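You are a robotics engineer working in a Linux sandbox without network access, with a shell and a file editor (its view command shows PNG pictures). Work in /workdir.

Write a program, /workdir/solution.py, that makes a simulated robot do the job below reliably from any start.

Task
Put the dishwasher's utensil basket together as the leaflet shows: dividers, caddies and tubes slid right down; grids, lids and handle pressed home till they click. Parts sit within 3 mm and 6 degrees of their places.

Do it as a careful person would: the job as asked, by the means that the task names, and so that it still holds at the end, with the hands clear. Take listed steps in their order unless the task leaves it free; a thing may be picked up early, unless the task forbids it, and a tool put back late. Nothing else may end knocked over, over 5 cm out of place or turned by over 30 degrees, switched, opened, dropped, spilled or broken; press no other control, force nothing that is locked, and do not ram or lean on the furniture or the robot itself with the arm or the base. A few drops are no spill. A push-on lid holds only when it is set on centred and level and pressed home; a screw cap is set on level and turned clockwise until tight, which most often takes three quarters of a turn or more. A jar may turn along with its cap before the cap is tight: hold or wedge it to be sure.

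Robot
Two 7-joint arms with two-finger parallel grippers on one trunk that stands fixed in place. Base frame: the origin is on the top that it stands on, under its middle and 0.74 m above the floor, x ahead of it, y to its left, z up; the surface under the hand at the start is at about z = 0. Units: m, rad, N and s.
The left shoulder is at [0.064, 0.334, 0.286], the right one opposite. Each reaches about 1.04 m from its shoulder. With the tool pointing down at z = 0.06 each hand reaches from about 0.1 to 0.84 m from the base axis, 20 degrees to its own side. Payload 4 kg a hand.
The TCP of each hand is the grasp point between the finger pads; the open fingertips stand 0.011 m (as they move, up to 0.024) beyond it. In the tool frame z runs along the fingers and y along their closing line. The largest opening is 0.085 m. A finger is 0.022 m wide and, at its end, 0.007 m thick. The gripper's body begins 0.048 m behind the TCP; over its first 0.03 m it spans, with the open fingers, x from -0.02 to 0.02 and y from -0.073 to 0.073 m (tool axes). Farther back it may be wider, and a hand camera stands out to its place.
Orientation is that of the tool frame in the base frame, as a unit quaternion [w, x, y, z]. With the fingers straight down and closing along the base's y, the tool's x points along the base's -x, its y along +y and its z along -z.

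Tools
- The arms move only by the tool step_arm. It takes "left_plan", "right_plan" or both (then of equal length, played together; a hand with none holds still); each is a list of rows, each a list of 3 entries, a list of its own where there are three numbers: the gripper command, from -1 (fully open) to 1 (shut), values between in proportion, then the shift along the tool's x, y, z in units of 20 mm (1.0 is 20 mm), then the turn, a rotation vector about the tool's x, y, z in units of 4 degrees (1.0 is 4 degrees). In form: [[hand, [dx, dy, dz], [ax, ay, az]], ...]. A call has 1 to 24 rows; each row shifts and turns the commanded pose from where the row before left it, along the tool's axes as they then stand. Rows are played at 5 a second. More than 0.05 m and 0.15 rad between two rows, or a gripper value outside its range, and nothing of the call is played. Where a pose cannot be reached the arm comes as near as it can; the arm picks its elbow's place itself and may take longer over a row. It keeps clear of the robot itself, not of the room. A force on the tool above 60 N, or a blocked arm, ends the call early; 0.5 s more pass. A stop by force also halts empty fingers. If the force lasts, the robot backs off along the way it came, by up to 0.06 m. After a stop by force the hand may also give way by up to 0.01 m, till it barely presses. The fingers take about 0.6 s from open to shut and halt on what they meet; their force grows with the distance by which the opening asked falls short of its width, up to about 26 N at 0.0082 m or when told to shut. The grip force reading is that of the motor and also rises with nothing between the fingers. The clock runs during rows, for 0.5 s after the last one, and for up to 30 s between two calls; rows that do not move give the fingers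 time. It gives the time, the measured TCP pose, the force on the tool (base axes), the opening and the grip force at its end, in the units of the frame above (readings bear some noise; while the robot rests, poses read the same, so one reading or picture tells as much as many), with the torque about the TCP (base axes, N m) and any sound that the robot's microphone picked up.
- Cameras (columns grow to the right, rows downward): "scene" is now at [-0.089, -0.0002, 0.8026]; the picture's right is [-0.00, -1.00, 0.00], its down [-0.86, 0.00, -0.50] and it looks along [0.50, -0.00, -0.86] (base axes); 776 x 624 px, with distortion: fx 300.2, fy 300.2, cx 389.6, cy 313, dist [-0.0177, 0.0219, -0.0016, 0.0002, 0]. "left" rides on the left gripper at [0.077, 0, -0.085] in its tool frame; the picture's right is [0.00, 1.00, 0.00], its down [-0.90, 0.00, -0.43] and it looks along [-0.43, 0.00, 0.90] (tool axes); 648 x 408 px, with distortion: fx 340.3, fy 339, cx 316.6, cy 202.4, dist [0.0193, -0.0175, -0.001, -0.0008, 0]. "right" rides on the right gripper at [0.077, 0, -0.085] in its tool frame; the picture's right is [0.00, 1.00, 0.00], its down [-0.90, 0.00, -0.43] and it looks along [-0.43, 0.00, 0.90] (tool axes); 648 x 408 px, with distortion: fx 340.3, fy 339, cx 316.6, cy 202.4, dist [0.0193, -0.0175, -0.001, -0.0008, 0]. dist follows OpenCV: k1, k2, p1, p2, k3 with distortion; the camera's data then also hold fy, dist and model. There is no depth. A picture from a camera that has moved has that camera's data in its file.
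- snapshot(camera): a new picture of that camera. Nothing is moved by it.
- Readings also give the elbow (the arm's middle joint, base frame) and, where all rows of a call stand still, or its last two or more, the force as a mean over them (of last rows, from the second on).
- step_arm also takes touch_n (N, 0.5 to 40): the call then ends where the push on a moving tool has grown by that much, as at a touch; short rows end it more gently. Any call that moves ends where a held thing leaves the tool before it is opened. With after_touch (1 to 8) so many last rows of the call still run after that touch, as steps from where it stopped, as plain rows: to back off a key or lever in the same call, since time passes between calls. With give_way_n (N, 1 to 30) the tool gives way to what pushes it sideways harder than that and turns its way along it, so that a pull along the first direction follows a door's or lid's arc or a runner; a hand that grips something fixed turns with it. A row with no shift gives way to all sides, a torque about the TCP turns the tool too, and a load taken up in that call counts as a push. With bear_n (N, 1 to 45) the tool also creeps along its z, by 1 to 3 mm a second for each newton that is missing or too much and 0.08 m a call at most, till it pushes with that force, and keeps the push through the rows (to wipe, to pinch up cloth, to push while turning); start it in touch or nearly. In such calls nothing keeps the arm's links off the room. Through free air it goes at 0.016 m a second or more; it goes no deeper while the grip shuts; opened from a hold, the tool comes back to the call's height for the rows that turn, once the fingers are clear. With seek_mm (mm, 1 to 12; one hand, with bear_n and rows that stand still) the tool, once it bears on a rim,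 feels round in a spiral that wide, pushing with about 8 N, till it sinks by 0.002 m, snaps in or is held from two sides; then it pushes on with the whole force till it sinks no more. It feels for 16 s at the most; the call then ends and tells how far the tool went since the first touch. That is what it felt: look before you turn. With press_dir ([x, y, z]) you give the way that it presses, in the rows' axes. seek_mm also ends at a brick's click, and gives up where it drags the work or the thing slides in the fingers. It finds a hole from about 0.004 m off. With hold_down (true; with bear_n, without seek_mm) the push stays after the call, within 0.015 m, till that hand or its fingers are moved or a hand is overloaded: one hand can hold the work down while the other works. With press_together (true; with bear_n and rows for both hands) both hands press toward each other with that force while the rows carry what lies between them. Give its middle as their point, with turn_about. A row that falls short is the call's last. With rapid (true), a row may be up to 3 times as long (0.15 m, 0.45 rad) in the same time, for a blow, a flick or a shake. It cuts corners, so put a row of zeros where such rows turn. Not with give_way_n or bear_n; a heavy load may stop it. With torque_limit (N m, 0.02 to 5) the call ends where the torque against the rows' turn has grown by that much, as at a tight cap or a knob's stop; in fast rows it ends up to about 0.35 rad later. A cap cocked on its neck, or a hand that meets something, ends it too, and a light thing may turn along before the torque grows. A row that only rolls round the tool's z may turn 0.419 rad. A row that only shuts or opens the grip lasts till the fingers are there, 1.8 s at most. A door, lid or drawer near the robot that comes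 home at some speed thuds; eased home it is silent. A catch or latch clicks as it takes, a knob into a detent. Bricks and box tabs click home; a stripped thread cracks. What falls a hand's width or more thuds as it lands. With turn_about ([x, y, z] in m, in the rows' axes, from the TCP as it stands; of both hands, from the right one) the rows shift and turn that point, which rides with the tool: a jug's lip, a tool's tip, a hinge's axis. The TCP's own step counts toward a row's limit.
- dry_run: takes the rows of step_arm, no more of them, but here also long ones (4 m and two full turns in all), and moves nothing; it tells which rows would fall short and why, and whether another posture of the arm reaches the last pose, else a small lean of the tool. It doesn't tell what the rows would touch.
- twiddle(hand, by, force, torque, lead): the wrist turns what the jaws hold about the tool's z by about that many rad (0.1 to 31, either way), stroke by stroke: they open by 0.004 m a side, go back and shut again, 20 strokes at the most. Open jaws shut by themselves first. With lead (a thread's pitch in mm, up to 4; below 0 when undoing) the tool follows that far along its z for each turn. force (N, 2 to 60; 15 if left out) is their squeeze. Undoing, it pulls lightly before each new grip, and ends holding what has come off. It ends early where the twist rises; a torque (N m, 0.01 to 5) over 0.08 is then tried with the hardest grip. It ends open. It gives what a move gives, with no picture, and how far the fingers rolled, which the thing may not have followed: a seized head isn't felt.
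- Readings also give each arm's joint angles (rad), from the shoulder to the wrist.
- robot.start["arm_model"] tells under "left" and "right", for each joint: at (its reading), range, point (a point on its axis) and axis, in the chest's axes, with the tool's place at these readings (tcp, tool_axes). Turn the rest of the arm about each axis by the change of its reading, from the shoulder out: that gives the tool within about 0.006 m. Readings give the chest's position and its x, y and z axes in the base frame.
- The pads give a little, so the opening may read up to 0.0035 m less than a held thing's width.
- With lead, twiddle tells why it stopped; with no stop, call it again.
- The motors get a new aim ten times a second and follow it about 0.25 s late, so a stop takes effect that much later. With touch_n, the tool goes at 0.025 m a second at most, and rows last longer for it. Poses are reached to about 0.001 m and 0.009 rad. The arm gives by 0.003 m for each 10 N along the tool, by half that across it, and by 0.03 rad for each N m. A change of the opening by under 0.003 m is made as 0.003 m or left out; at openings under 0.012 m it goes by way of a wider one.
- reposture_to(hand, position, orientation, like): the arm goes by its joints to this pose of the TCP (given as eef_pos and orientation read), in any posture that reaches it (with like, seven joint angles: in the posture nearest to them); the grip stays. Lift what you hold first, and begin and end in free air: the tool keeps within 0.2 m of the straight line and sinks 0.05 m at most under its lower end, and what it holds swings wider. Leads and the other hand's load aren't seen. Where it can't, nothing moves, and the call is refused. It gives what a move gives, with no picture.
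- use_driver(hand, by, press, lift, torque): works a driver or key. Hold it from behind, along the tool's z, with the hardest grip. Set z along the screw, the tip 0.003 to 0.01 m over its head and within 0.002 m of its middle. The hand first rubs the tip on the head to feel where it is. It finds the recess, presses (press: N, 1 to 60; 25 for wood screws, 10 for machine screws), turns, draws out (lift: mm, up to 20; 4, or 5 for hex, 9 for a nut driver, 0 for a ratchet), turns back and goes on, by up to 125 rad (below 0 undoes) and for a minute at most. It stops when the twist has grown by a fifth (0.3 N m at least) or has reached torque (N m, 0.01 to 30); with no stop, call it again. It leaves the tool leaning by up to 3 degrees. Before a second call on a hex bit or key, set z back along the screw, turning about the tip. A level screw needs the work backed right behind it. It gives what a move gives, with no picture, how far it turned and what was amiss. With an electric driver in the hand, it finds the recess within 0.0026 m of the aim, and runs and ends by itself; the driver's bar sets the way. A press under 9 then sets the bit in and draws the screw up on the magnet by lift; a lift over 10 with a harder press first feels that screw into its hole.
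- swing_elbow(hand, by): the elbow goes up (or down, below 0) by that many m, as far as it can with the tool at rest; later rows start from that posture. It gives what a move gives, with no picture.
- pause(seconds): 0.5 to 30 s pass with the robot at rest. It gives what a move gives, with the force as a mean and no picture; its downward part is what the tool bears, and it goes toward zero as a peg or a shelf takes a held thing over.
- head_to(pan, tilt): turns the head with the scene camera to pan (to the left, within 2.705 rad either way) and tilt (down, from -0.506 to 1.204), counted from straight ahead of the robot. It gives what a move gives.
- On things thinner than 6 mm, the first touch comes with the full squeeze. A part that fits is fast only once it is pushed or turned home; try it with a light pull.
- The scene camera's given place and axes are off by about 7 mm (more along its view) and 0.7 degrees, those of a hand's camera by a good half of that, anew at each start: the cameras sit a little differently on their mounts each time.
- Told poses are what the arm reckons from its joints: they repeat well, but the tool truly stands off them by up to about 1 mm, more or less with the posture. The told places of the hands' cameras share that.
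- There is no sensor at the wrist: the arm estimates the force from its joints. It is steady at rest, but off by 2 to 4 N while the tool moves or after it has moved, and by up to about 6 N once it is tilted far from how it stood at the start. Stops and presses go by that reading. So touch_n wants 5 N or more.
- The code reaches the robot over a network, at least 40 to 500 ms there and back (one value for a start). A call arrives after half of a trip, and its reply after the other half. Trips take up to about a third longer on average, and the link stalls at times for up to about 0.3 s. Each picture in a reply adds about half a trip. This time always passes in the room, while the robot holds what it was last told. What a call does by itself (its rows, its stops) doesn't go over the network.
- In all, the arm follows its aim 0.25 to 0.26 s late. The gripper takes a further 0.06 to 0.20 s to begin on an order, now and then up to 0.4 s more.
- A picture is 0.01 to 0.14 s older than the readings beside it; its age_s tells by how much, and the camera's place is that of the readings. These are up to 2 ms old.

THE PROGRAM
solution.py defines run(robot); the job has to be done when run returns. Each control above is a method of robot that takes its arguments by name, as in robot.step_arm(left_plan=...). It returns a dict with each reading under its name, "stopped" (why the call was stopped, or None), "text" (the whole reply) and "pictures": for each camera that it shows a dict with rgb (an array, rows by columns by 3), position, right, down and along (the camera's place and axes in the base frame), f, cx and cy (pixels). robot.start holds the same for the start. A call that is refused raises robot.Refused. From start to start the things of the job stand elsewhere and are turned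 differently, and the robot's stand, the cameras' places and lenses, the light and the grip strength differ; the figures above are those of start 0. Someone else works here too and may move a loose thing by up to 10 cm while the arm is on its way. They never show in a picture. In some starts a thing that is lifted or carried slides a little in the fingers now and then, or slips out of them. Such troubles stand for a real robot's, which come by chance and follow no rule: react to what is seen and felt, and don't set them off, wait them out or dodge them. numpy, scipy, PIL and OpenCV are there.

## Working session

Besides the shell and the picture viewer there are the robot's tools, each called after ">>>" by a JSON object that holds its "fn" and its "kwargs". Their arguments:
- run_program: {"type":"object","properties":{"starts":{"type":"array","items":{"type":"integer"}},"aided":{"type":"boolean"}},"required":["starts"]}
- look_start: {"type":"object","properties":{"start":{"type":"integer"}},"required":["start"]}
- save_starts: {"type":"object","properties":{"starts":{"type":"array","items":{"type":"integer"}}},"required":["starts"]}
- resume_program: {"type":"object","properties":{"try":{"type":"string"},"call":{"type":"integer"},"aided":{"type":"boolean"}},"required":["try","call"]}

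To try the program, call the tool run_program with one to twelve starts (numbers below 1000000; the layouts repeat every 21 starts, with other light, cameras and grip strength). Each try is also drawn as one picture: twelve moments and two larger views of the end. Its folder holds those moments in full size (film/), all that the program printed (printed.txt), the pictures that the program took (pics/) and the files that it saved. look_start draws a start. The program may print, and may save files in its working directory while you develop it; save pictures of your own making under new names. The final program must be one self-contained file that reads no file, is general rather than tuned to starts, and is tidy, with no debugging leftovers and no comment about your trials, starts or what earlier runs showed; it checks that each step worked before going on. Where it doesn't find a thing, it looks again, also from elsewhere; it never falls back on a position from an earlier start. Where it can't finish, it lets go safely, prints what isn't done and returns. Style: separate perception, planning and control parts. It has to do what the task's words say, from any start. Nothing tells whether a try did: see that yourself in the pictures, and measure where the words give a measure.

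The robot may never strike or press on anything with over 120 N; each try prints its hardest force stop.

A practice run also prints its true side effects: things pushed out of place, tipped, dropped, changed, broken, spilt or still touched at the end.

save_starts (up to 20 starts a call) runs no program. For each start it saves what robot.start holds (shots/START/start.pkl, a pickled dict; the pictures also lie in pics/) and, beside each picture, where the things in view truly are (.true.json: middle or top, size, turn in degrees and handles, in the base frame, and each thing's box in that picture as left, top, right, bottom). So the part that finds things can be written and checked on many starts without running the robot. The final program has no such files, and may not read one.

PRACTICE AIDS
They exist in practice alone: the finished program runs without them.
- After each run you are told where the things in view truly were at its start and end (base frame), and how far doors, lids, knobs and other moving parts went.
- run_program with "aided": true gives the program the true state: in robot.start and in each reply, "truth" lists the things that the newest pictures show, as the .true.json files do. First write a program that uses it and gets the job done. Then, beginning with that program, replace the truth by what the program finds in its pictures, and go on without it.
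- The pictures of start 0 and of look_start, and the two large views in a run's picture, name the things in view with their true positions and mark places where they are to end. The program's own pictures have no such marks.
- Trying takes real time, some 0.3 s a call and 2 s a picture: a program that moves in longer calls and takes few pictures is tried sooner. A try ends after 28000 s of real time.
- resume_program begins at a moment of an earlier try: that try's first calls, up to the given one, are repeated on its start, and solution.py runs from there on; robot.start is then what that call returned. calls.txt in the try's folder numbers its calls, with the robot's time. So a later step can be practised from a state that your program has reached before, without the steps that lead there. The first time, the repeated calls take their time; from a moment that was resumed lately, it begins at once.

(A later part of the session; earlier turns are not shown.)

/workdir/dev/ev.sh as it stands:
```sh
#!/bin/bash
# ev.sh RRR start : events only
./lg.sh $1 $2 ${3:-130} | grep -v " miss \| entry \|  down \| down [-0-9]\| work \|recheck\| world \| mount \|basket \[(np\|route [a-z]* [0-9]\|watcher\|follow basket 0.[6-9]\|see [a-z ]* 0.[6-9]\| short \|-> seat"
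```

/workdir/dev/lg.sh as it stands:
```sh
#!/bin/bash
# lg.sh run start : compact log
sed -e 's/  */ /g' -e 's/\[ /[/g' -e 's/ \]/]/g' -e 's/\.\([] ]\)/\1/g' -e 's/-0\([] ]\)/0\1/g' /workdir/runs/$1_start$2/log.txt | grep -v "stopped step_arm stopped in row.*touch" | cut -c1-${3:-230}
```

```bash
cd /workdir/dev && cat src/l_job.py; cat exp/inject.py; cat exp/log.py; cat build.py
```

```text
from k_fitter import *  #DEV


# ======================================================================
# The job
# ======================================================================

PATIENCE = 30       # looks, moves and tries that may go by without a part being seated


class GivenUp(Exception):
    pass


class Job:
    def __init__(self, robot):
        readings = dict(robot.start)
        self.arms = [Arm(robot, readings, name) for name in ("left", "right")]
        self.world = World()
        self.space = Space(self.world, self.arms)
        self.planner = Planner(self.world, self.space)
        self.pilot = Pilot(self.space)
        self.scout = Scout(self.world, self.space, self.pilot)
        self.handler = Handler(self.world, self.space, self.pilot)
        self.fitter = Fitter(self.world, self.space, self.pilot, self.handler)
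        self.doubtful_place = None      # where to look before going on
        self.basket_place = None        # where the basket stood before it was lifted
        self.searches, self.slides = 0, 0

    def run(self):
        try:
            self.scout.first_look()
            while self.world.next_seats():
                self.fill_one_seat()
        except Exception as reason:
            print("Stopped:", reason)
            note(traceback.format_exc())  #LOG
        self.finish()

    def fill_one_seat(self):
        seats = self.world.next_seats()
        self.searches, self.planner.failed = 0, []
        for _ in range(PATIENCE):
            try:
                self.advance(self.world.next_seats())
            except Trouble as trouble:
                note("TROUBLE", trouble)  #LOG
                self.doubtful_place = self.doubtful_place if trouble.place is None else trouble.place
                if isinstance(trouble, Slipped) and trouble.body is not self.world.basket:
                    self.world.things.remove(trouble.body)
            if any(seat.part for seat in seats):
                return
        raise GivenUp(f"a {seats[0].shape.name} could not be put in")

    def advance(self, seats):
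        """Does the next thing that is needed to fill one of the seats."""
        world, shape = self.world, seats[0].shape
        if self.doubtful_place is not None:
            place, self.doubtful_place = self.doubtful_place, None
            return self.scout.look_around(place)
        holder = next((arm for arm in self.arms if arm.load), None)
        if holder:
            return self.pass_on(holder, seats)
        parts = world.loose(shape)
        for seat, part in product(seats, parts):
            home = world.host(seat).pose @ seat.pose
            if world.lodges_in(seat, part) and (seat.clicked or not self.planner.failures_at(home)):
                with self.remembering(home):
                    return self.press_home(seat, part)
        if world.missing(shape) and (self.searches < 3 or not parts):
            return self.search(shape)
        strays = list(filter(world.is_astray, parts))
        if not strays:
            self.make_room()
        pick = self.planner.best_pick(strays or parts, seats)
        if strays and shape in INNER_PARTS and (pick is None or len(self.planner.failed) > 1):
            return self.tip_out(strays)
        if pick is None:
            return self.free_up((strays or parts)[0])
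        note_pick(pick)  #LOG
        with self.remembering(pick.part.pose @ pick.grip.pose):
            self.handler.pick(pick)
        return self.pass_on(pick.arm, seats)

    @contextmanager
    def remembering(self, pose):
        """Notes a failure against this pose, so that another way is tried next."""
        try:
            yield
        except Slipped:
            raise
        except Trouble:
            self.planner.failed.append(pose)
            raise

    def pass_on(self, arm, seats):
        """Takes the held part to a seat, or to where it can be gripped better."""
        part = arm.load
        placing = part.shape is seats[0].shape and self.planner.onward(arm, part, arm.grip, seats)
        note_placing(placing)  #LOG
        if not placing:
            self.lay_down(arm)
        elif placing.seat:
            with self.remembering(self.world.host(placing.seat).pose @ placing.goal @ arm.grip.pose):
                self.fitter.mount(arm, placing)
        elif placing.taking:
            self.handler.hand_over(arm, placing)
        else:
            self.handler.set_down(arm, placing.goal)

    def lay_down(self, arm):
        if arm.load is self.world.basket:
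            goal = self.planner.basket_return(arm, self.basket_place)
            note("basket back", tw(self.basket_place, goal))  #LOG
        else:
            goal = self.planner.laying(arm, arm.load, arm.grip)
        if goal is None:
            raise GivenUp(f"there is no room to lay the {arm.load.shape.name} down")
        self.handler.set_down(arm, goal)
        self.doubtful_place = goal[:3, 3]

    def free_up(self, part):
        """Where no hand gets at a part: slides the basket away from it, or else drags it into the open."""
        if any(self.make_room([Solid(part.pose, part.shape.bounds, room * MM)]) for room in (80, 45)):
            self.doubtful_place = part.middle
            return
        plan = self.planner.dragging(part)
        if not plan:
            self.planner.failed = []
            raise Trouble(f"no hand gets at the {part.shape.name}", part.middle)
        pick, move = plan
        note("drag", pick.arm.name, np.round(part.middle, 3), np.round(move, 3), round(pick.cost, 1))  #LOG
        self.planner.failed.append(part.pose @ pick.grip.pose)
        self.doubtful_place = part.middle + move / 2
        self.handler.drag(pick, move)

    def press_home(self, seat, part):
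        pick = cheapest(self.planner.picks(part, seating_grips(part.shape)))
        if pick is None:
            raise Trouble(f"no hand gets at the {part.shape.name} to press it home")
        self.fitter.press_home(pick, seat)
        self.fitter.confirm(self.scout.views_of(part.middle), seat, part, FAINT if part.shape is DIVIDER else LIKELY)

    def search(self, shape):
        """Looks over the whole table for a part; if it isn't there, it may be hidden in the basket."""
        self.searches += 1
        if self.searches > 4:
            raise GivenUp(f"a {shape.name} is nowhere to be seen")
        if self.searches % 2 == 0 and shape in INNER_PARTS:
            self.tip_out([])
        else:
            self.scout.search_table(0.3 + 0.04 * self.searches)

    def tip_out(self, strays):
        """Pours what lies loose in the basket onto the table."""
        plan = self.planner.pouring()
        note("tip out", plan and (plan[0].arm.name, plan[1], np.round(plan[0].grip.pose[:3, 3] / MM)))  #LOG
        if plan is None:
            raise GivenUp("the basket can't be tipped out")
        (pick, spot, tools), self.basket_place = plan, self.world.basket.pose
        with self.remembering(pick.part.pose @ pick.grip.pose):
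            self.handler.pick(pick)
        self.world.things = [body for body in self.world.things if body not in strays]
        self.world.empty_divider_seats()
        self.planner.failed, self.doubtful_place = [], (spot + self.basket_place[:3, 3]) / 2
        self.handler.pour(pick.arm, tools)

    def make_room(self, in_the_way=()):
        """Slides the basket aside if it is too near other things or these solids; tells whether it did."""
        plan = self.slides < 6 and self.planner.basket_slide(list(in_the_way))
        if plan:
            pick, goal = plan
            self.slides += 1
            note("slide basket", pick.arm.name, tw(self.world.basket.pose, goal))  #LOG
            with self.remembering(pick.part.pose @ pick.grip.pose):
                self.handler.slide_basket(pick, goal)
        return bool(plan)

    def finish(self):
        """Lets go of whatever is held, takes the hands clear and tells what is left to do."""
        for arm, release in product(self.arms, (self.lay_down, self.handler.set_down_below)):
            with suppress(Exception):
                if arm.load:
                    release(arm)
        for arm in self.arms:
            with suppress(Exception):
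                self.pilot.make_way_for(arm)
        left = [seat.shape.name for seat in self.world.seats if not seat.part]
        print("Not done: " + ", ".join(left) if left else "The basket is put together.")


def run(robot):
    Job(robot).run()
CFG = eval(open('/workdir/dev/cfg.txt').read())
_call = Arm.call
INJ = dict(load=None, left=-1, done=set())
def _inject(self, control, **arguments):
    if self.load is not None and self.load.shape.name != 'basket':
        if 'rng' not in INJ: INJ['rng'] = np.random.default_rng(int(STATE['job'].world.basket.middle[0] * 1e3) + CFG['seed'])
        if INJ['load'] is not self.load:
            INJ['from'] = self.load.middle; INJ['load'] = self.load; w = STATE['job'].world; key = sum(s.part is not None for s in w.seats) + 13 - len(w.seats)
            INJ['left'] = INJ['rng'].integers(*CFG.get('when', (1, 11))) if key not in INJ['done'] and INJ['rng'].uniform() < CFG['prob'].get(self.load.shape.name, CFG['prob']['default']) else -1
            INJ['done'].add(key)
        INJ['left'] -= 1
        if INJ['left'] == 0:
            row = lambda c: {f'{self.name}_plan': [[c, [0, 0, 0], [0, 0, 0]]] * 3}
            if CFG.get('to'):
                job, r = STATE['job'], INJ['rng']; b = job.world.basket; kind = CFG['to'][r.integers(len(CFG['to']))]
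                place = {'in': lambda: apply(b.pose, (r.uniform(-0.07, 0.07), r.uniform(-0.02, 0.02), 0)), 'rim': lambda: apply(b.pose, (r.uniform(-0.12, 0.12), r.uniform(-0.06, 0.06), 0)),
                         'way': lambda: b.middle + r.uniform(0.2, 1) * (INJ['from'] - b.middle) + r.normal(0, 0.02, 3), 'mast': lambda: np.array([r.uniform(0.1, 0.16), r.uniform(-0.15, 0.2), 0])}[kind]()
                to = frame((*place[:2], 0.14 + self.load.middle[2] - Solid(self.load.pose, self.load.shape.bounds).low[2])) @ turn(z=r.uniform(-0.6, 0.6)) @ frame(-self.load.middle) @ self.aim
                with suppress(Trouble): job.pilot.make_way_for(self); job.pilot.travel(self, to)
                note('INJECT at', kind)
                if self.load is None: return _call(self, 'pause', seconds=0.5)
            elif self.load.shape.name in CFG.get('aim', ()):
                b, r = STATE['job'].world.basket, INJ['rng']; off = b.middle - self.load.middle
                if np.hypot(*off[:2]) < 0.2:
                    to = frame(self.load.middle + off * (1, 1, 0) * r.uniform(0.4, 1) + UP * 0.025) @ turn(z=r.uniform(-0.7, 0.7)) @ frame(-self.load.middle) @ self.aim
                    self.move(shift(z=0.025) @ self.aim, to)
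            self.robot.step_arm(**row(float(np.clip(1 - 2 * (self.grip.width + 8 * MM) / WIDEST, -1, 1)))); self.robot.step_arm(**row(self.command))
            STATE['calls'] += 2
            note('INJECT', self.load.shape.name, np.round(self.load.middle, 3))
            control, arguments = 'pause', dict(seconds=0.5); self.aim = self.pose
    return _call(self, control, **arguments)
Arm.call = _inject
def experiment(job):
    w = job.world
    job.scout.first_look()
    with suppress(Trouble): job.make_room()
    for name in CFG.get('skip', ()):
        w.seats = [s for s in w.seats if s.shape.name != name]
    while w.next_seats() and w.next_seats()[0].shape.name != CFG.get('until'):
        try:
            job.fill_one_seat()
        except (Trouble, GivenUp) as reason:
            note('GIVEN UP', reason)
            shape = w.next_seats()[0].shape
            w.seats = [s for s in w.seats if s.part or not (s.shape is shape or s.on and not s.on.part)]
            if any(a.load for a in job.arms): break
    job.finish()
import pickle, time, traceback
SH = []; TRUTH = {}; STATE = dict(t=0.0, calls=0)
LOGF = None
NAMES = {'divider': 'basket divider', 'handle': 'basket handle', 'caddy lid': 'caddy lid', 'tube': 'chopstick tube', 'fork grid': 'fork grid', 'spoon grid': 'spoon grid', 'caddy': 'side caddy', 'basket': 'utensil basket'}
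def tw(a, b):
    t = twist_between(a, b); return np.round(np.r_[t[:3] / MM, t[3:] / DEG], 1)
def note(*a):
    global LOGF
    if LOGF is None: LOGF = open('log.txt', 'w')
    print(f"{STATE['t']:6.1f} c{STATE['calls']} p{len(SH) - 1}", *a, file=LOGF, flush=True)
def note_reply(arm, control, arguments, reply):
    STATE['t'] = reply.get('time_s', STATE['t']); STATE['calls'] += 1
    if reply.get('heard') and reply['heard'] != 'snap': note('   heard', reply['heard'])
    s = reply['stopped']
    if s and 'changed by as much as was asked' not in s: note('   stopped', control, s[:160], arm.read('ft_force'))
    elif not s and hasattr(arm, 'aim'):
        d, a = gap_between(arm.aim, arm.pose)
        if (d > 3 * MM or a > 1.5 * DEG) and abs(arm.read('ft_force')[2]) < 6: note('   short', arm.name, control, tw(arm.aim, arm.pose), np.round(arm.joints, 2), reply['text'][:0])
def note_picture(arm, reply, view):
    STATE['calls'] += 1
    d = dict(reply['pictures'][arm.name]); d['rgb'] = cv2.imencode('.png', d['rgb'])[1]
    d.update(cam=arm.name, truth=reply.get('truth'), tool=view.tool, opening=arm.opening, mount=arm.mount, held=arm.held if arm.load else None, seats=[(s.part is not None) for s in STATE['job'].world.seats] if 'job' in STATE else [], load=arm.load and arm.load.shape.name,
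             joints={k: arm.readings[k + '_joint angles'] for k in ('left', 'right')}, openings={k: arm.readings[k + '_opening'] for k in ('left', 'right')},
             world=[(b.shape.name, b.pose) for b in STATE['job'].world.things] if 'job' in STATE else [], t=STATE['t'])
    SH.append(d)
    if reply.get('truth'): STATE['truth'] = reply['truth']
def off_truth(body):
    c = [t for t in STATE.get('truth', []) if t['name'] == NAMES.get(body.shape.name)]
    if not c: return ''
    t = min(c, key=lambda t: np.linalg.norm(t['centre'] - body.middle))
    y = wrap(heading(body.pose) - t['yaw'] * DEG) / DEG
    if body.shape.name not in ('basket', 'caddy', 'tube'): y = (y + 90) % 180 - 90
    return f"truth{np.round(np.r_[(body.middle - t['centre']) / MM, y], 1).tolist()} tilt {t['tilt']}"
def note_world(world):
    note('world', ' '.join(f"{b.shape.name}({b.middle[0]/MM:.0f},{b.middle[1]/MM:.0f},{b.middle[2]/MM:.0f}|{heading(b.pose)/DEG:.0f})" for b in world.things))
def note_pick(pick):
    note('==', pick.part.shape.name, pick.arm.name, 'from', np.round(pick.part.middle, 3), 'seat' if pick.grip.seating else f'PINCH{pick.grip.width / MM:.0f}', 'lean', round(np.degrees(np.arccos(min(1, -(pick.part.pose @ pick.grip.pose)[2, 2])))), 'cost', round(pick.cost, 1))
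def note_placing(p):
    note('  ->', 'LAY' if not p else 'seat' if p.seat else 'HANDOVER' if p.taking else 'STOPOVER', p and np.round(p.goal[:3, 3], 3), p and round(heading(p.goal) / DEG), p and round(p.cost, 1))
def note_route(arm, route):
    if not route or len(route) > 1: note('  route', arm.name, route and len(route))
def run(robot):
    np.set_printoptions(suppress=True, linewidth=200)
    t0 = time.process_time()
    try:
        STATE['job'] = Job(robot); experiment(STATE['job'])
    except Exception:
        note(traceback.format_exc()); print(traceback.format_exc()[-400:])
    finally:
        note('cpu', round(time.process_time() - t0))
        pickle.dump(dict(shots=SH, model=robot.start['arm_model']), open('shots.pkl', 'wb'))
def experiment(job): job.run()
"""build.py [extra files]: concatenates src/*.py into solution.py; with extras the #LOG lines are kept"""
import sys,glob,re
files=sorted(glob.glob('/workdir/dev/src/*.py'))+sys.argv[1:]
drop=('#DEV',) if sys.argv[1:] else ('#DEV','#LOG')
parts=[''.join(l for l in open(f) if not l.rstrip().endswith(drop)).strip('\n') for f in files]
open('/workdir/solution.py','w').write('\n\n\n'.join(parts)+'\n')
print(sum(p.count('\n') for p in parts),'lines')
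```

```bash
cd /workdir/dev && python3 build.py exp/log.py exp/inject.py
```

```text
2994 lines
```

>>> {"fn": "run_program", "kwargs": {"starts": [6,9], "aided": true}}

```text
start 6: the program ran to its end; ended at 537 s after 227 calls; force stops 0; side effects: none; picture: runs/031_start6/film.png
truly, at the start (base frame, m): utensil basket middle [0.457, 0.126, 0.05], turned -88.0 degrees; basket divider middle [0.417, 0.51, 0.052], turned -95.0 degrees; side caddy middle [0.268, 0.503, 0.039], turned -5.0 degrees; chopstick tube middle [0.456, -0.14, 0.044], turned -180.0 degrees; basket divider middle [0.411, 0.436, 0.052], turned -95.0 degrees; side caddy middle [0.225, 0.387, 0.039], turned 71.0 degrees; chopstick tube middle [0.456, -0.22, 0.044], turned -180.0 degrees; caddy lid middle [0.36, -0.18, 0.017], turned -90.0 degrees; fork grid middle [0.245, -0.102, 0.017], turned -90.0 degrees; spoon grid middle [0.245, -0.18, 0.017], turned -90.0 degrees; caddy lid middle [0.36, -0.258, 0.017], turned -90.0 degrees; fork grid middle [0.245, -0.258, 0.017], turned -90.0 degrees; spoon grid middle [0.37, -0.102, 0.017], turned -90.0 degrees; basket handle middle [0.405, 0.36, 0.082], turned -95.0 degrees; grid tray middle [0.34, -0.18, 0.006], turned -90.0 degrees; utensil basket leaflet middle [0.64, 0.135, 0.133], turned -90.0 degrees
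truly, at the end (base frame, m): utensil basket middle [0.458, 0.137, 0.05], turned -88.0 degrees; basket divider middle [0.461, 0.189, 0.052], turned 92.0 degrees; side caddy middle [0.268, 0.503, 0.039], turned -5.0 degrees; chopstick tube middle [0.456, -0.141, 0.044], turned 180.0 degrees; basket divider middle [0.464, 0.085, 0.052], turned -88.0 degrees; side caddy middle [0.225, 0.387, 0.039], turned 71.0 degrees; chopstick tube middle [0.456, -0.221, 0.044], turned 180.0 degrees; caddy lid middle [0.36, -0.18, 0.017], turned -90.0 degrees; fork grid middle [0.245, -0.102, 0.017], turned -90.0 degrees; spoon grid middle [0.245, -0.18, 0.017], turned -90.0 degrees; caddy lid middle [0.36, -0.258, 0.017], turned -90.0 degrees; fork grid middle [0.245, -0.258, 0.017], turned -90.0 degrees; spoon grid middle [0.37, -0.103, 0.017], turned -90.0 degrees; basket handle middle [0.405, 0.36, 0.082], turned -95.0 degrees; checked napkin middle [0.13, -0.519, 0.017], its own corners [[0.077, -0.516, 0.025], [0.139, -0.607, 0.003], [0.106, -0.561, 0.032], [0.07, -0.408, 0.003]], 19% lying open; divider tray middle [0.351, 0.441, 0.012], turned -95.0 degrees
Not done: spoon grid, spoon grid, fork grid, fork grid, caddy, caddy, caddy lid, caddy lid, tube, tube, handle

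start 9: the program ran to its end; ended at 1474 s after 567 calls; force stops 0; side effects: none; picture: runs/031_start9/film.png
truly, at the start (base frame, m): utensil basket middle [0.438, 0.193, 0.05], turned 87.0 degrees; basket divider middle [0.4, 0.525, 0.052], turned -90.0 degrees; side caddy middle [0.291, 0.517, 0.039], turned -23.0 degrees; chopstick tube middle [0.456, -0.14, 0.044], turned -180.0 degrees; basket divider middle [0.4, 0.45, 0.052], turned -90.0 degrees; side caddy middle [0.301, 0.417, 0.039], turned 130.0 degrees; chopstick tube middle [0.456, -0.22, 0.044], turned -180.0 degrees; caddy lid middle [0.36, -0.18, 0.017], turned -90.0 degrees; fork grid middle [0.245, -0.102, 0.017], turned -90.0 degrees; spoon grid middle [0.245, -0.18, 0.017], turned -90.0 degrees; caddy lid middle [0.36, -0.258, 0.017], turned -90.0 degrees; fork grid middle [0.245, -0.258, 0.017], turned -90.0 degrees; spoon grid middle [0.37, -0.102, 0.017], turned -90.0 degrees; basket handle middle [0.4, 0.374, 0.082], turned -90.0 degrees; utensil basket leaflet middle [0.625, 0.153, 0.133], turned -87.0 degrees; grid tray middle [0.34, -0.18, 0.006], turned -90.0 degrees
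truly, at the end (base frame, m): utensil basket middle [0.439, 0.164, 0.05], turned 91.0 degrees; basket divider middle [0.381, 0.004, 0.005], turned -61.0 degrees; side caddy middle [0.291, 0.518, 0.039], turned -23.0 degrees; chopstick tube middle [0.456, -0.14, 0.044], turned -180.0 degrees; basket divider middle [0.358, 0.023, 0.002], turned -60.0 degrees; side caddy middle [0.301, 0.417, 0.039], turned 130.0 degrees; chopstick tube middle [0.456, -0.22, 0.044], turned -180.0 degrees; caddy lid middle [0.36, -0.18, 0.017], turned -90.0 degrees; fork grid middle [0.245, -0.102, 0.017], turned -90.0 degrees; spoon grid middle [0.245, -0.18, 0.017], turned -90.0 degrees; caddy lid middle [0.36, -0.258, 0.017], turned -90.0 degrees; fork grid middle [0.245, -0.258, 0.017], turned -90.0 degrees; spoon grid middle [0.37, -0.102, 0.017], turned -90.0 degrees; basket handle middle [0.4, 0.374, 0.082], turned -90.0 degrees; checked napkin middle [0.13, -0.519, 0.017], its own corners [[0.077, -0.516, 0.025], [0.139, -0.607, 0.003], [0.106, -0.561, 0.032], [0.07, -0.408, 0.003]], 19% lying open; divider tray middle [0.34, 0.45, 0.012], turned -90.0 degrees
Not done: spoon grid, spoon grid, fork grid, fork grid, caddy, caddy, tube, tube, handle
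```

```bash
cd /workdir/dev && ./ev.sh 031 6 170; echo; ./ev.sh 031 9 170
```

```text
 137.1 c56 p17 == divider left from [0.41 0.437 0.053] seat lean 0 cost 0.0
 183.1 c65 p18 gripped 0.0027 [0.2 -0.5 -0.9 -0.3 0 0.2]
 234.9 c99 p28 seat 0.75 [0.7 0.1 0.4 0.2 -1 0] truth[-1.3, 0.6, 0.4, 0.1] tilt 0
 234.9 c99 p28 == divider left from [0.415 0.512 0.053] seat lean 0 cost 0.0
 256.4 c108 p29 gripped 0.0027 [-0.6 -0.3 -0.6 0 -0.1 0]
 286.0 c120 p31 INJECT at rim
 286.0 c122 p31 INJECT divider [0.503 0.022 0.191]
 289.9 c123 p31 TROUBLE the divider slipped out of the fingers
 319.0 c136 p35 by holes 0.81 [0.435 -0.016 0.033] 0 truth[-0.7, 0.6, 1.6, 0.6] tilt 50
 319.0 c136 p35 == divider left from [0.435 -0.016 0.033] PINCH83 lean 0 cost 1.5
 343.8 c145 p36 gripped 0.084 [3.2 0.3 -3.4 0 0.2 0.1]
 344.9 c146 p36 -> LAY None None None
 400.7 c170 p41 by holes 0.89 [0.274 0.032 0.002] 0 truth[-1.0, 2.1, 0.4, 29.8] tilt 90
 400.7 c170 p41 == divider left from [0.274 0.032 0.002] PINCH83 lean 0 cost 3.0
 438.6 c180 p42 gripped 0.0829 [0.5 -4.4 -1 -0.1 -0.4 -0.2]
 439.8 c181 p42 -> HANDOVER [0.363 0.034 0.236] -96 -1.4
 471.4 c195 p45 gripped 0.0027 [-0.1 0.9 -0.8 -0.1 0.2 0.1]
 525.2 c224 p53 seat 0.69 [0.4 0.3 0.2 -0.2 -0.6 0.2] truth[-1.1, 0.9, 0.3, 0.3] tilt 0
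 537.2 c227 p53 cpu 82

 137.1 c56 p17 slide basket left [-5 -35 0 0 0 0]
 180.5 c64 p18 gripped 0.0069 [-0.3 0 -0.3 0.2 0 -0.1]
 187.1 c69 p19 slid 0.74 [-0.4 0.6 0 0 0 -0.3]
 187.1 c69 p19 == divider left from [0.399 0.451 0.052] seat lean 0 cost 0.0
 201.6 c79 p20 gripped 0.0027 [0 -0.1 -0.5 -0.3 0.2 -0.1]
 249.3 c109 p28 seat 0.63 [-0.2 -0.3 -0.3 -0.1 -0.1 0] truth[-0.4, 1.6, -0.3, 0.5] tilt 0
 249.3 c109 p28 == divider left from [0.399 0.526 0.053] seat lean 0 cost 0.0
 273.1 c119 p29 gripped 0.0027 [0.1 -0.3 -0.7 -0.2 0.2 -0.2]
 289.7 c123 p29 stopped reposture_to stopped (left hand): the held thing left the tool; the commanded pose is now the measured one [-0.9 0 -0.6]
 289.7 c123 p29 TROUBLE the divider slipped out of the fingers
 324.3 c136 p33 by holes 0.79 [0.428 0.139 0.036] 1 truth[-0.4, 1.5, 1.2, 0.4] tilt 51
 324.3 c136 p33 tip out ('right', array([0.3 , 0.06, 0]), array([-65., -42., 98]))
 361.3 c145 p34 gripped 0.0069 [0.1 0.3 -0.2 0.2 0.2 0]
 404.9 c171 p41 heard thud
 449.6 c191 p46 by holes 0.85 [0.32 0.008 0.005] 0 truth[-0.8, 1.3, 0.2, -87.9] tilt 90
 449.6 c191 p46 seated? divider 0.0 truth[6.6, -610.7, 285.1, 27.2] tilt 90
 449.6 c191 p46 seated? divider 0.0 truth[-36.4, -559.8, 364.9, 27.2] tilt 90
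 449.6 c191 p46 -> LAY False False False
 449.6 c191 p46 basket back [0 0 0 0 0 0]
 519.0 c214 p51 seated? divider 0.15 truth[120.2, 192.4, 50.4, -16.9] tilt 90
 519.0 c214 p51 seated? divider 0.09 truth[113.3, 87.2, 49.8, -16.6] tilt 90
 587.0 c240 p59 seated? divider 0.16 truth[120.6, 192.0, 49.7, -16.0] tilt 90
 587.0 c240 p59 seated? divider 0.17 truth[113.7, 88.3, 50.8, -16.4] tilt 90
 587.0 c240 p59 tip out ('right', array([0.27, 0.15, 0]), array([-13., -42., 98]))
 628.0 c248 p60 gripped 0.0069 [0.4 0.4 0 0.1 0.1 0.2]
 721.4 c294 p72 seated? divider 0.0 truth[-15.1, -585.5, 325.7, 26.6] tilt 90
 721.4 c294 p72 seated? divider 0.0 truth[-57.6, -534.2, 405.5, 26.6] tilt 90
 721.4 c294 p72 -> LAY False False False
 721.4 c294 p72 basket back [0 0 0 0 0 0]
 792.5 c318 p77 seated? divider 0.12 truth[119.3, 193.7, 49.7, -15.6] tilt 90
 792.5 c318 p77 seated? divider 0.12 truth[113.3, 88.9, 48.9, -15.6] tilt 90
 864.1 c344 p85 seated? divider 0.1 truth[119.2, 193.5, 49.3, -16.1] tilt 90
 864.1 c344 p85 seated? divider 0.09 truth[114.0, 89.9, 50.6, -15.3] tilt 90
 864.1 c344 p85 == divider left from [0.321 0.008 0.006] PINCH83 lean 0 cost 3.0
 915.5 c354 p86 gripped 0.0732 [5.1 -0.8 2.8 0 -0.5 0.2]
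 915.5 c354 p86 missed 0.0732 [5.1 -0.8 2.8 0 -0.5 0.2]
 919.1 c356 p86 TROUBLE the fingers didn't close on the divider
 950.6 c370 p90 seated? divider 0.33 truth[115.2, 191.9, 50.9, -17.0] tilt 90
 950.6 c370 p90 seated? divider 0.29 truth[110.3, 87.4, 49.2, -18.7] tilt 90
 950.6 c370 p90 == divider left from [0.32 0.007 0.006] PINCH83 lean 0 cost 3.0
1001.4 c383 p92 gripped 0.0828 [-2.6 -0.8 -1.4 -0.2 0.2 0]
1002.6 c384 p92 -> HANDOVER [0.359 0.028 0.231] 100 -1.4
1005.1 c385 p92 stopped step_arm stopped in row 5 (left hand): the held thing left the tool; the commanded pose is now the measured one [-0.9 -1.7 -1]
1005.1 c385 p92 TROUBLE the divider slipped out of the fingers
1042.7 c399 p96 by holes 0.85 [0.347 0.009 0.006] 0 truth[-0.2, 0.9, 1.4, 48.2] tilt 90
1042.7 c399 p96 by holes 0.9 [0.318 0.024 0.002] 0 truth[-0.1, 0.6, 0.3, -48.3] tilt 90
1042.7 c399 p96 == divider left from [0.347 0.009 0.006] PINCH83 lean 0 cost 3.0
1078.8 c410 p97 stopped step_arm stopped in row 3 (left hand): the held thing left the tool; the commanded pose is now the measured one [-2.6 -1.3 6.6]
1078.8 c410 p97 gripped 0.0729 [3.3 -1.3 2.9 0 -0.6 0]
1078.8 c410 p97 missed 0.0729 [3.3 -1.3 2.9 0 -0.6 0]
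1082.5 c412 p97 TROUBLE the fingers didn't close on the divider
1112.7 c425 p101 drag left [0.346 0.007 0.005] [-0.145 0.039 0] 0.0
1128.0 c430 p102 TROUBLE the divider isn't as it was
1161.5 c444 p106 == divider left from [0.364 0.009 0.006] PINCH83 lean 0 cost 3.0
1198.0 c455 p107 gripped 0.0717 [3.1 -1.4 2.9 0 -0.4 0.1]
1198.0 c455 p107 missed 0.0717 [3.1 -1.4 2.9 0 -0.4 0.1]
1201.5 c457 p107 TROUBLE the fingers didn't close on the divider
1230.0 c470 p111 == divider left from [0.366 0.006 0.006] PINCH83 lean 0 cost 3.0
1265.5 c479 p112 stopped step_arm stopped in row 3 (left hand): the held thing left the tool; the commanded pose is now the measured one [-1.7 -1.7 2.9]
1265.5 c479 p112 gripped 0.0711 [-3.3 -1.3 2.7 -0.5 -0.9 0.2]
1265.5 c479 p112 missed 0.0711 [-3.3 -1.3 2.7 -0.5 -0.9 0.2]
1268.1 c481 p112 TROUBLE the fingers didn't close on the divider
1290.6 c494 p116 == divider left from [0.368 0.006 0.006] PINCH83 lean 0 cost 3.8
1313.5 c503 p117 gripped 0.0705 [4.8 -0.2 2.5 0.2 -0.7 0.1]
1313.5 c503 p117 missed 0.0705 [4.8 -0.2 2.5 0.2 -0.7 0.1]
1317.4 c505 p117 TROUBLE the fingers didn't close on the divider
1345.0 c518 p121 == divider left from [0.37 0.004 0.006] PINCH83 lean 0 cost 3.8
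1382.2 c527 p122 stopped step_arm stopped in row 3 (left hand): the held thing left the tool; the commanded pose is now the measured one [0.1 0.2 6.8]
1382.2 c527 p122 gripped 0.0723 [-1.5 -1.6 2.4 -0.5 -0.8 0]
1382.2 c527 p122 missed 0.0723 [-1.5 -1.6 2.4 -0.5 -0.8 0]
1385.1 c529 p122 TROUBLE the fingers didn't close on the divider
1407.4 c542 p126 == divider left from [0.37 0.002 0.006] PINCH83 lean 0 cost 3.0
1431.0 c551 p127 gripped 0.0729 [5.5 0.1 2.4 0.2 -0.6 0.3]
1431.0 c551 p127 missed 0.0729 [5.5 0.1 2.4 0.2 -0.6 0.3]
1434.6 c553 p127 TROUBLE the fingers didn't close on the divider
1465.2 c566 p131 GIVEN UP a divider could not be put in
1473.7 c567 p131 cpu 207
```

```bash
cd /workdir/dev && python3 sh.py 031 9 "[46,86,92,96,97,107]"
```

```text
(no output)
```

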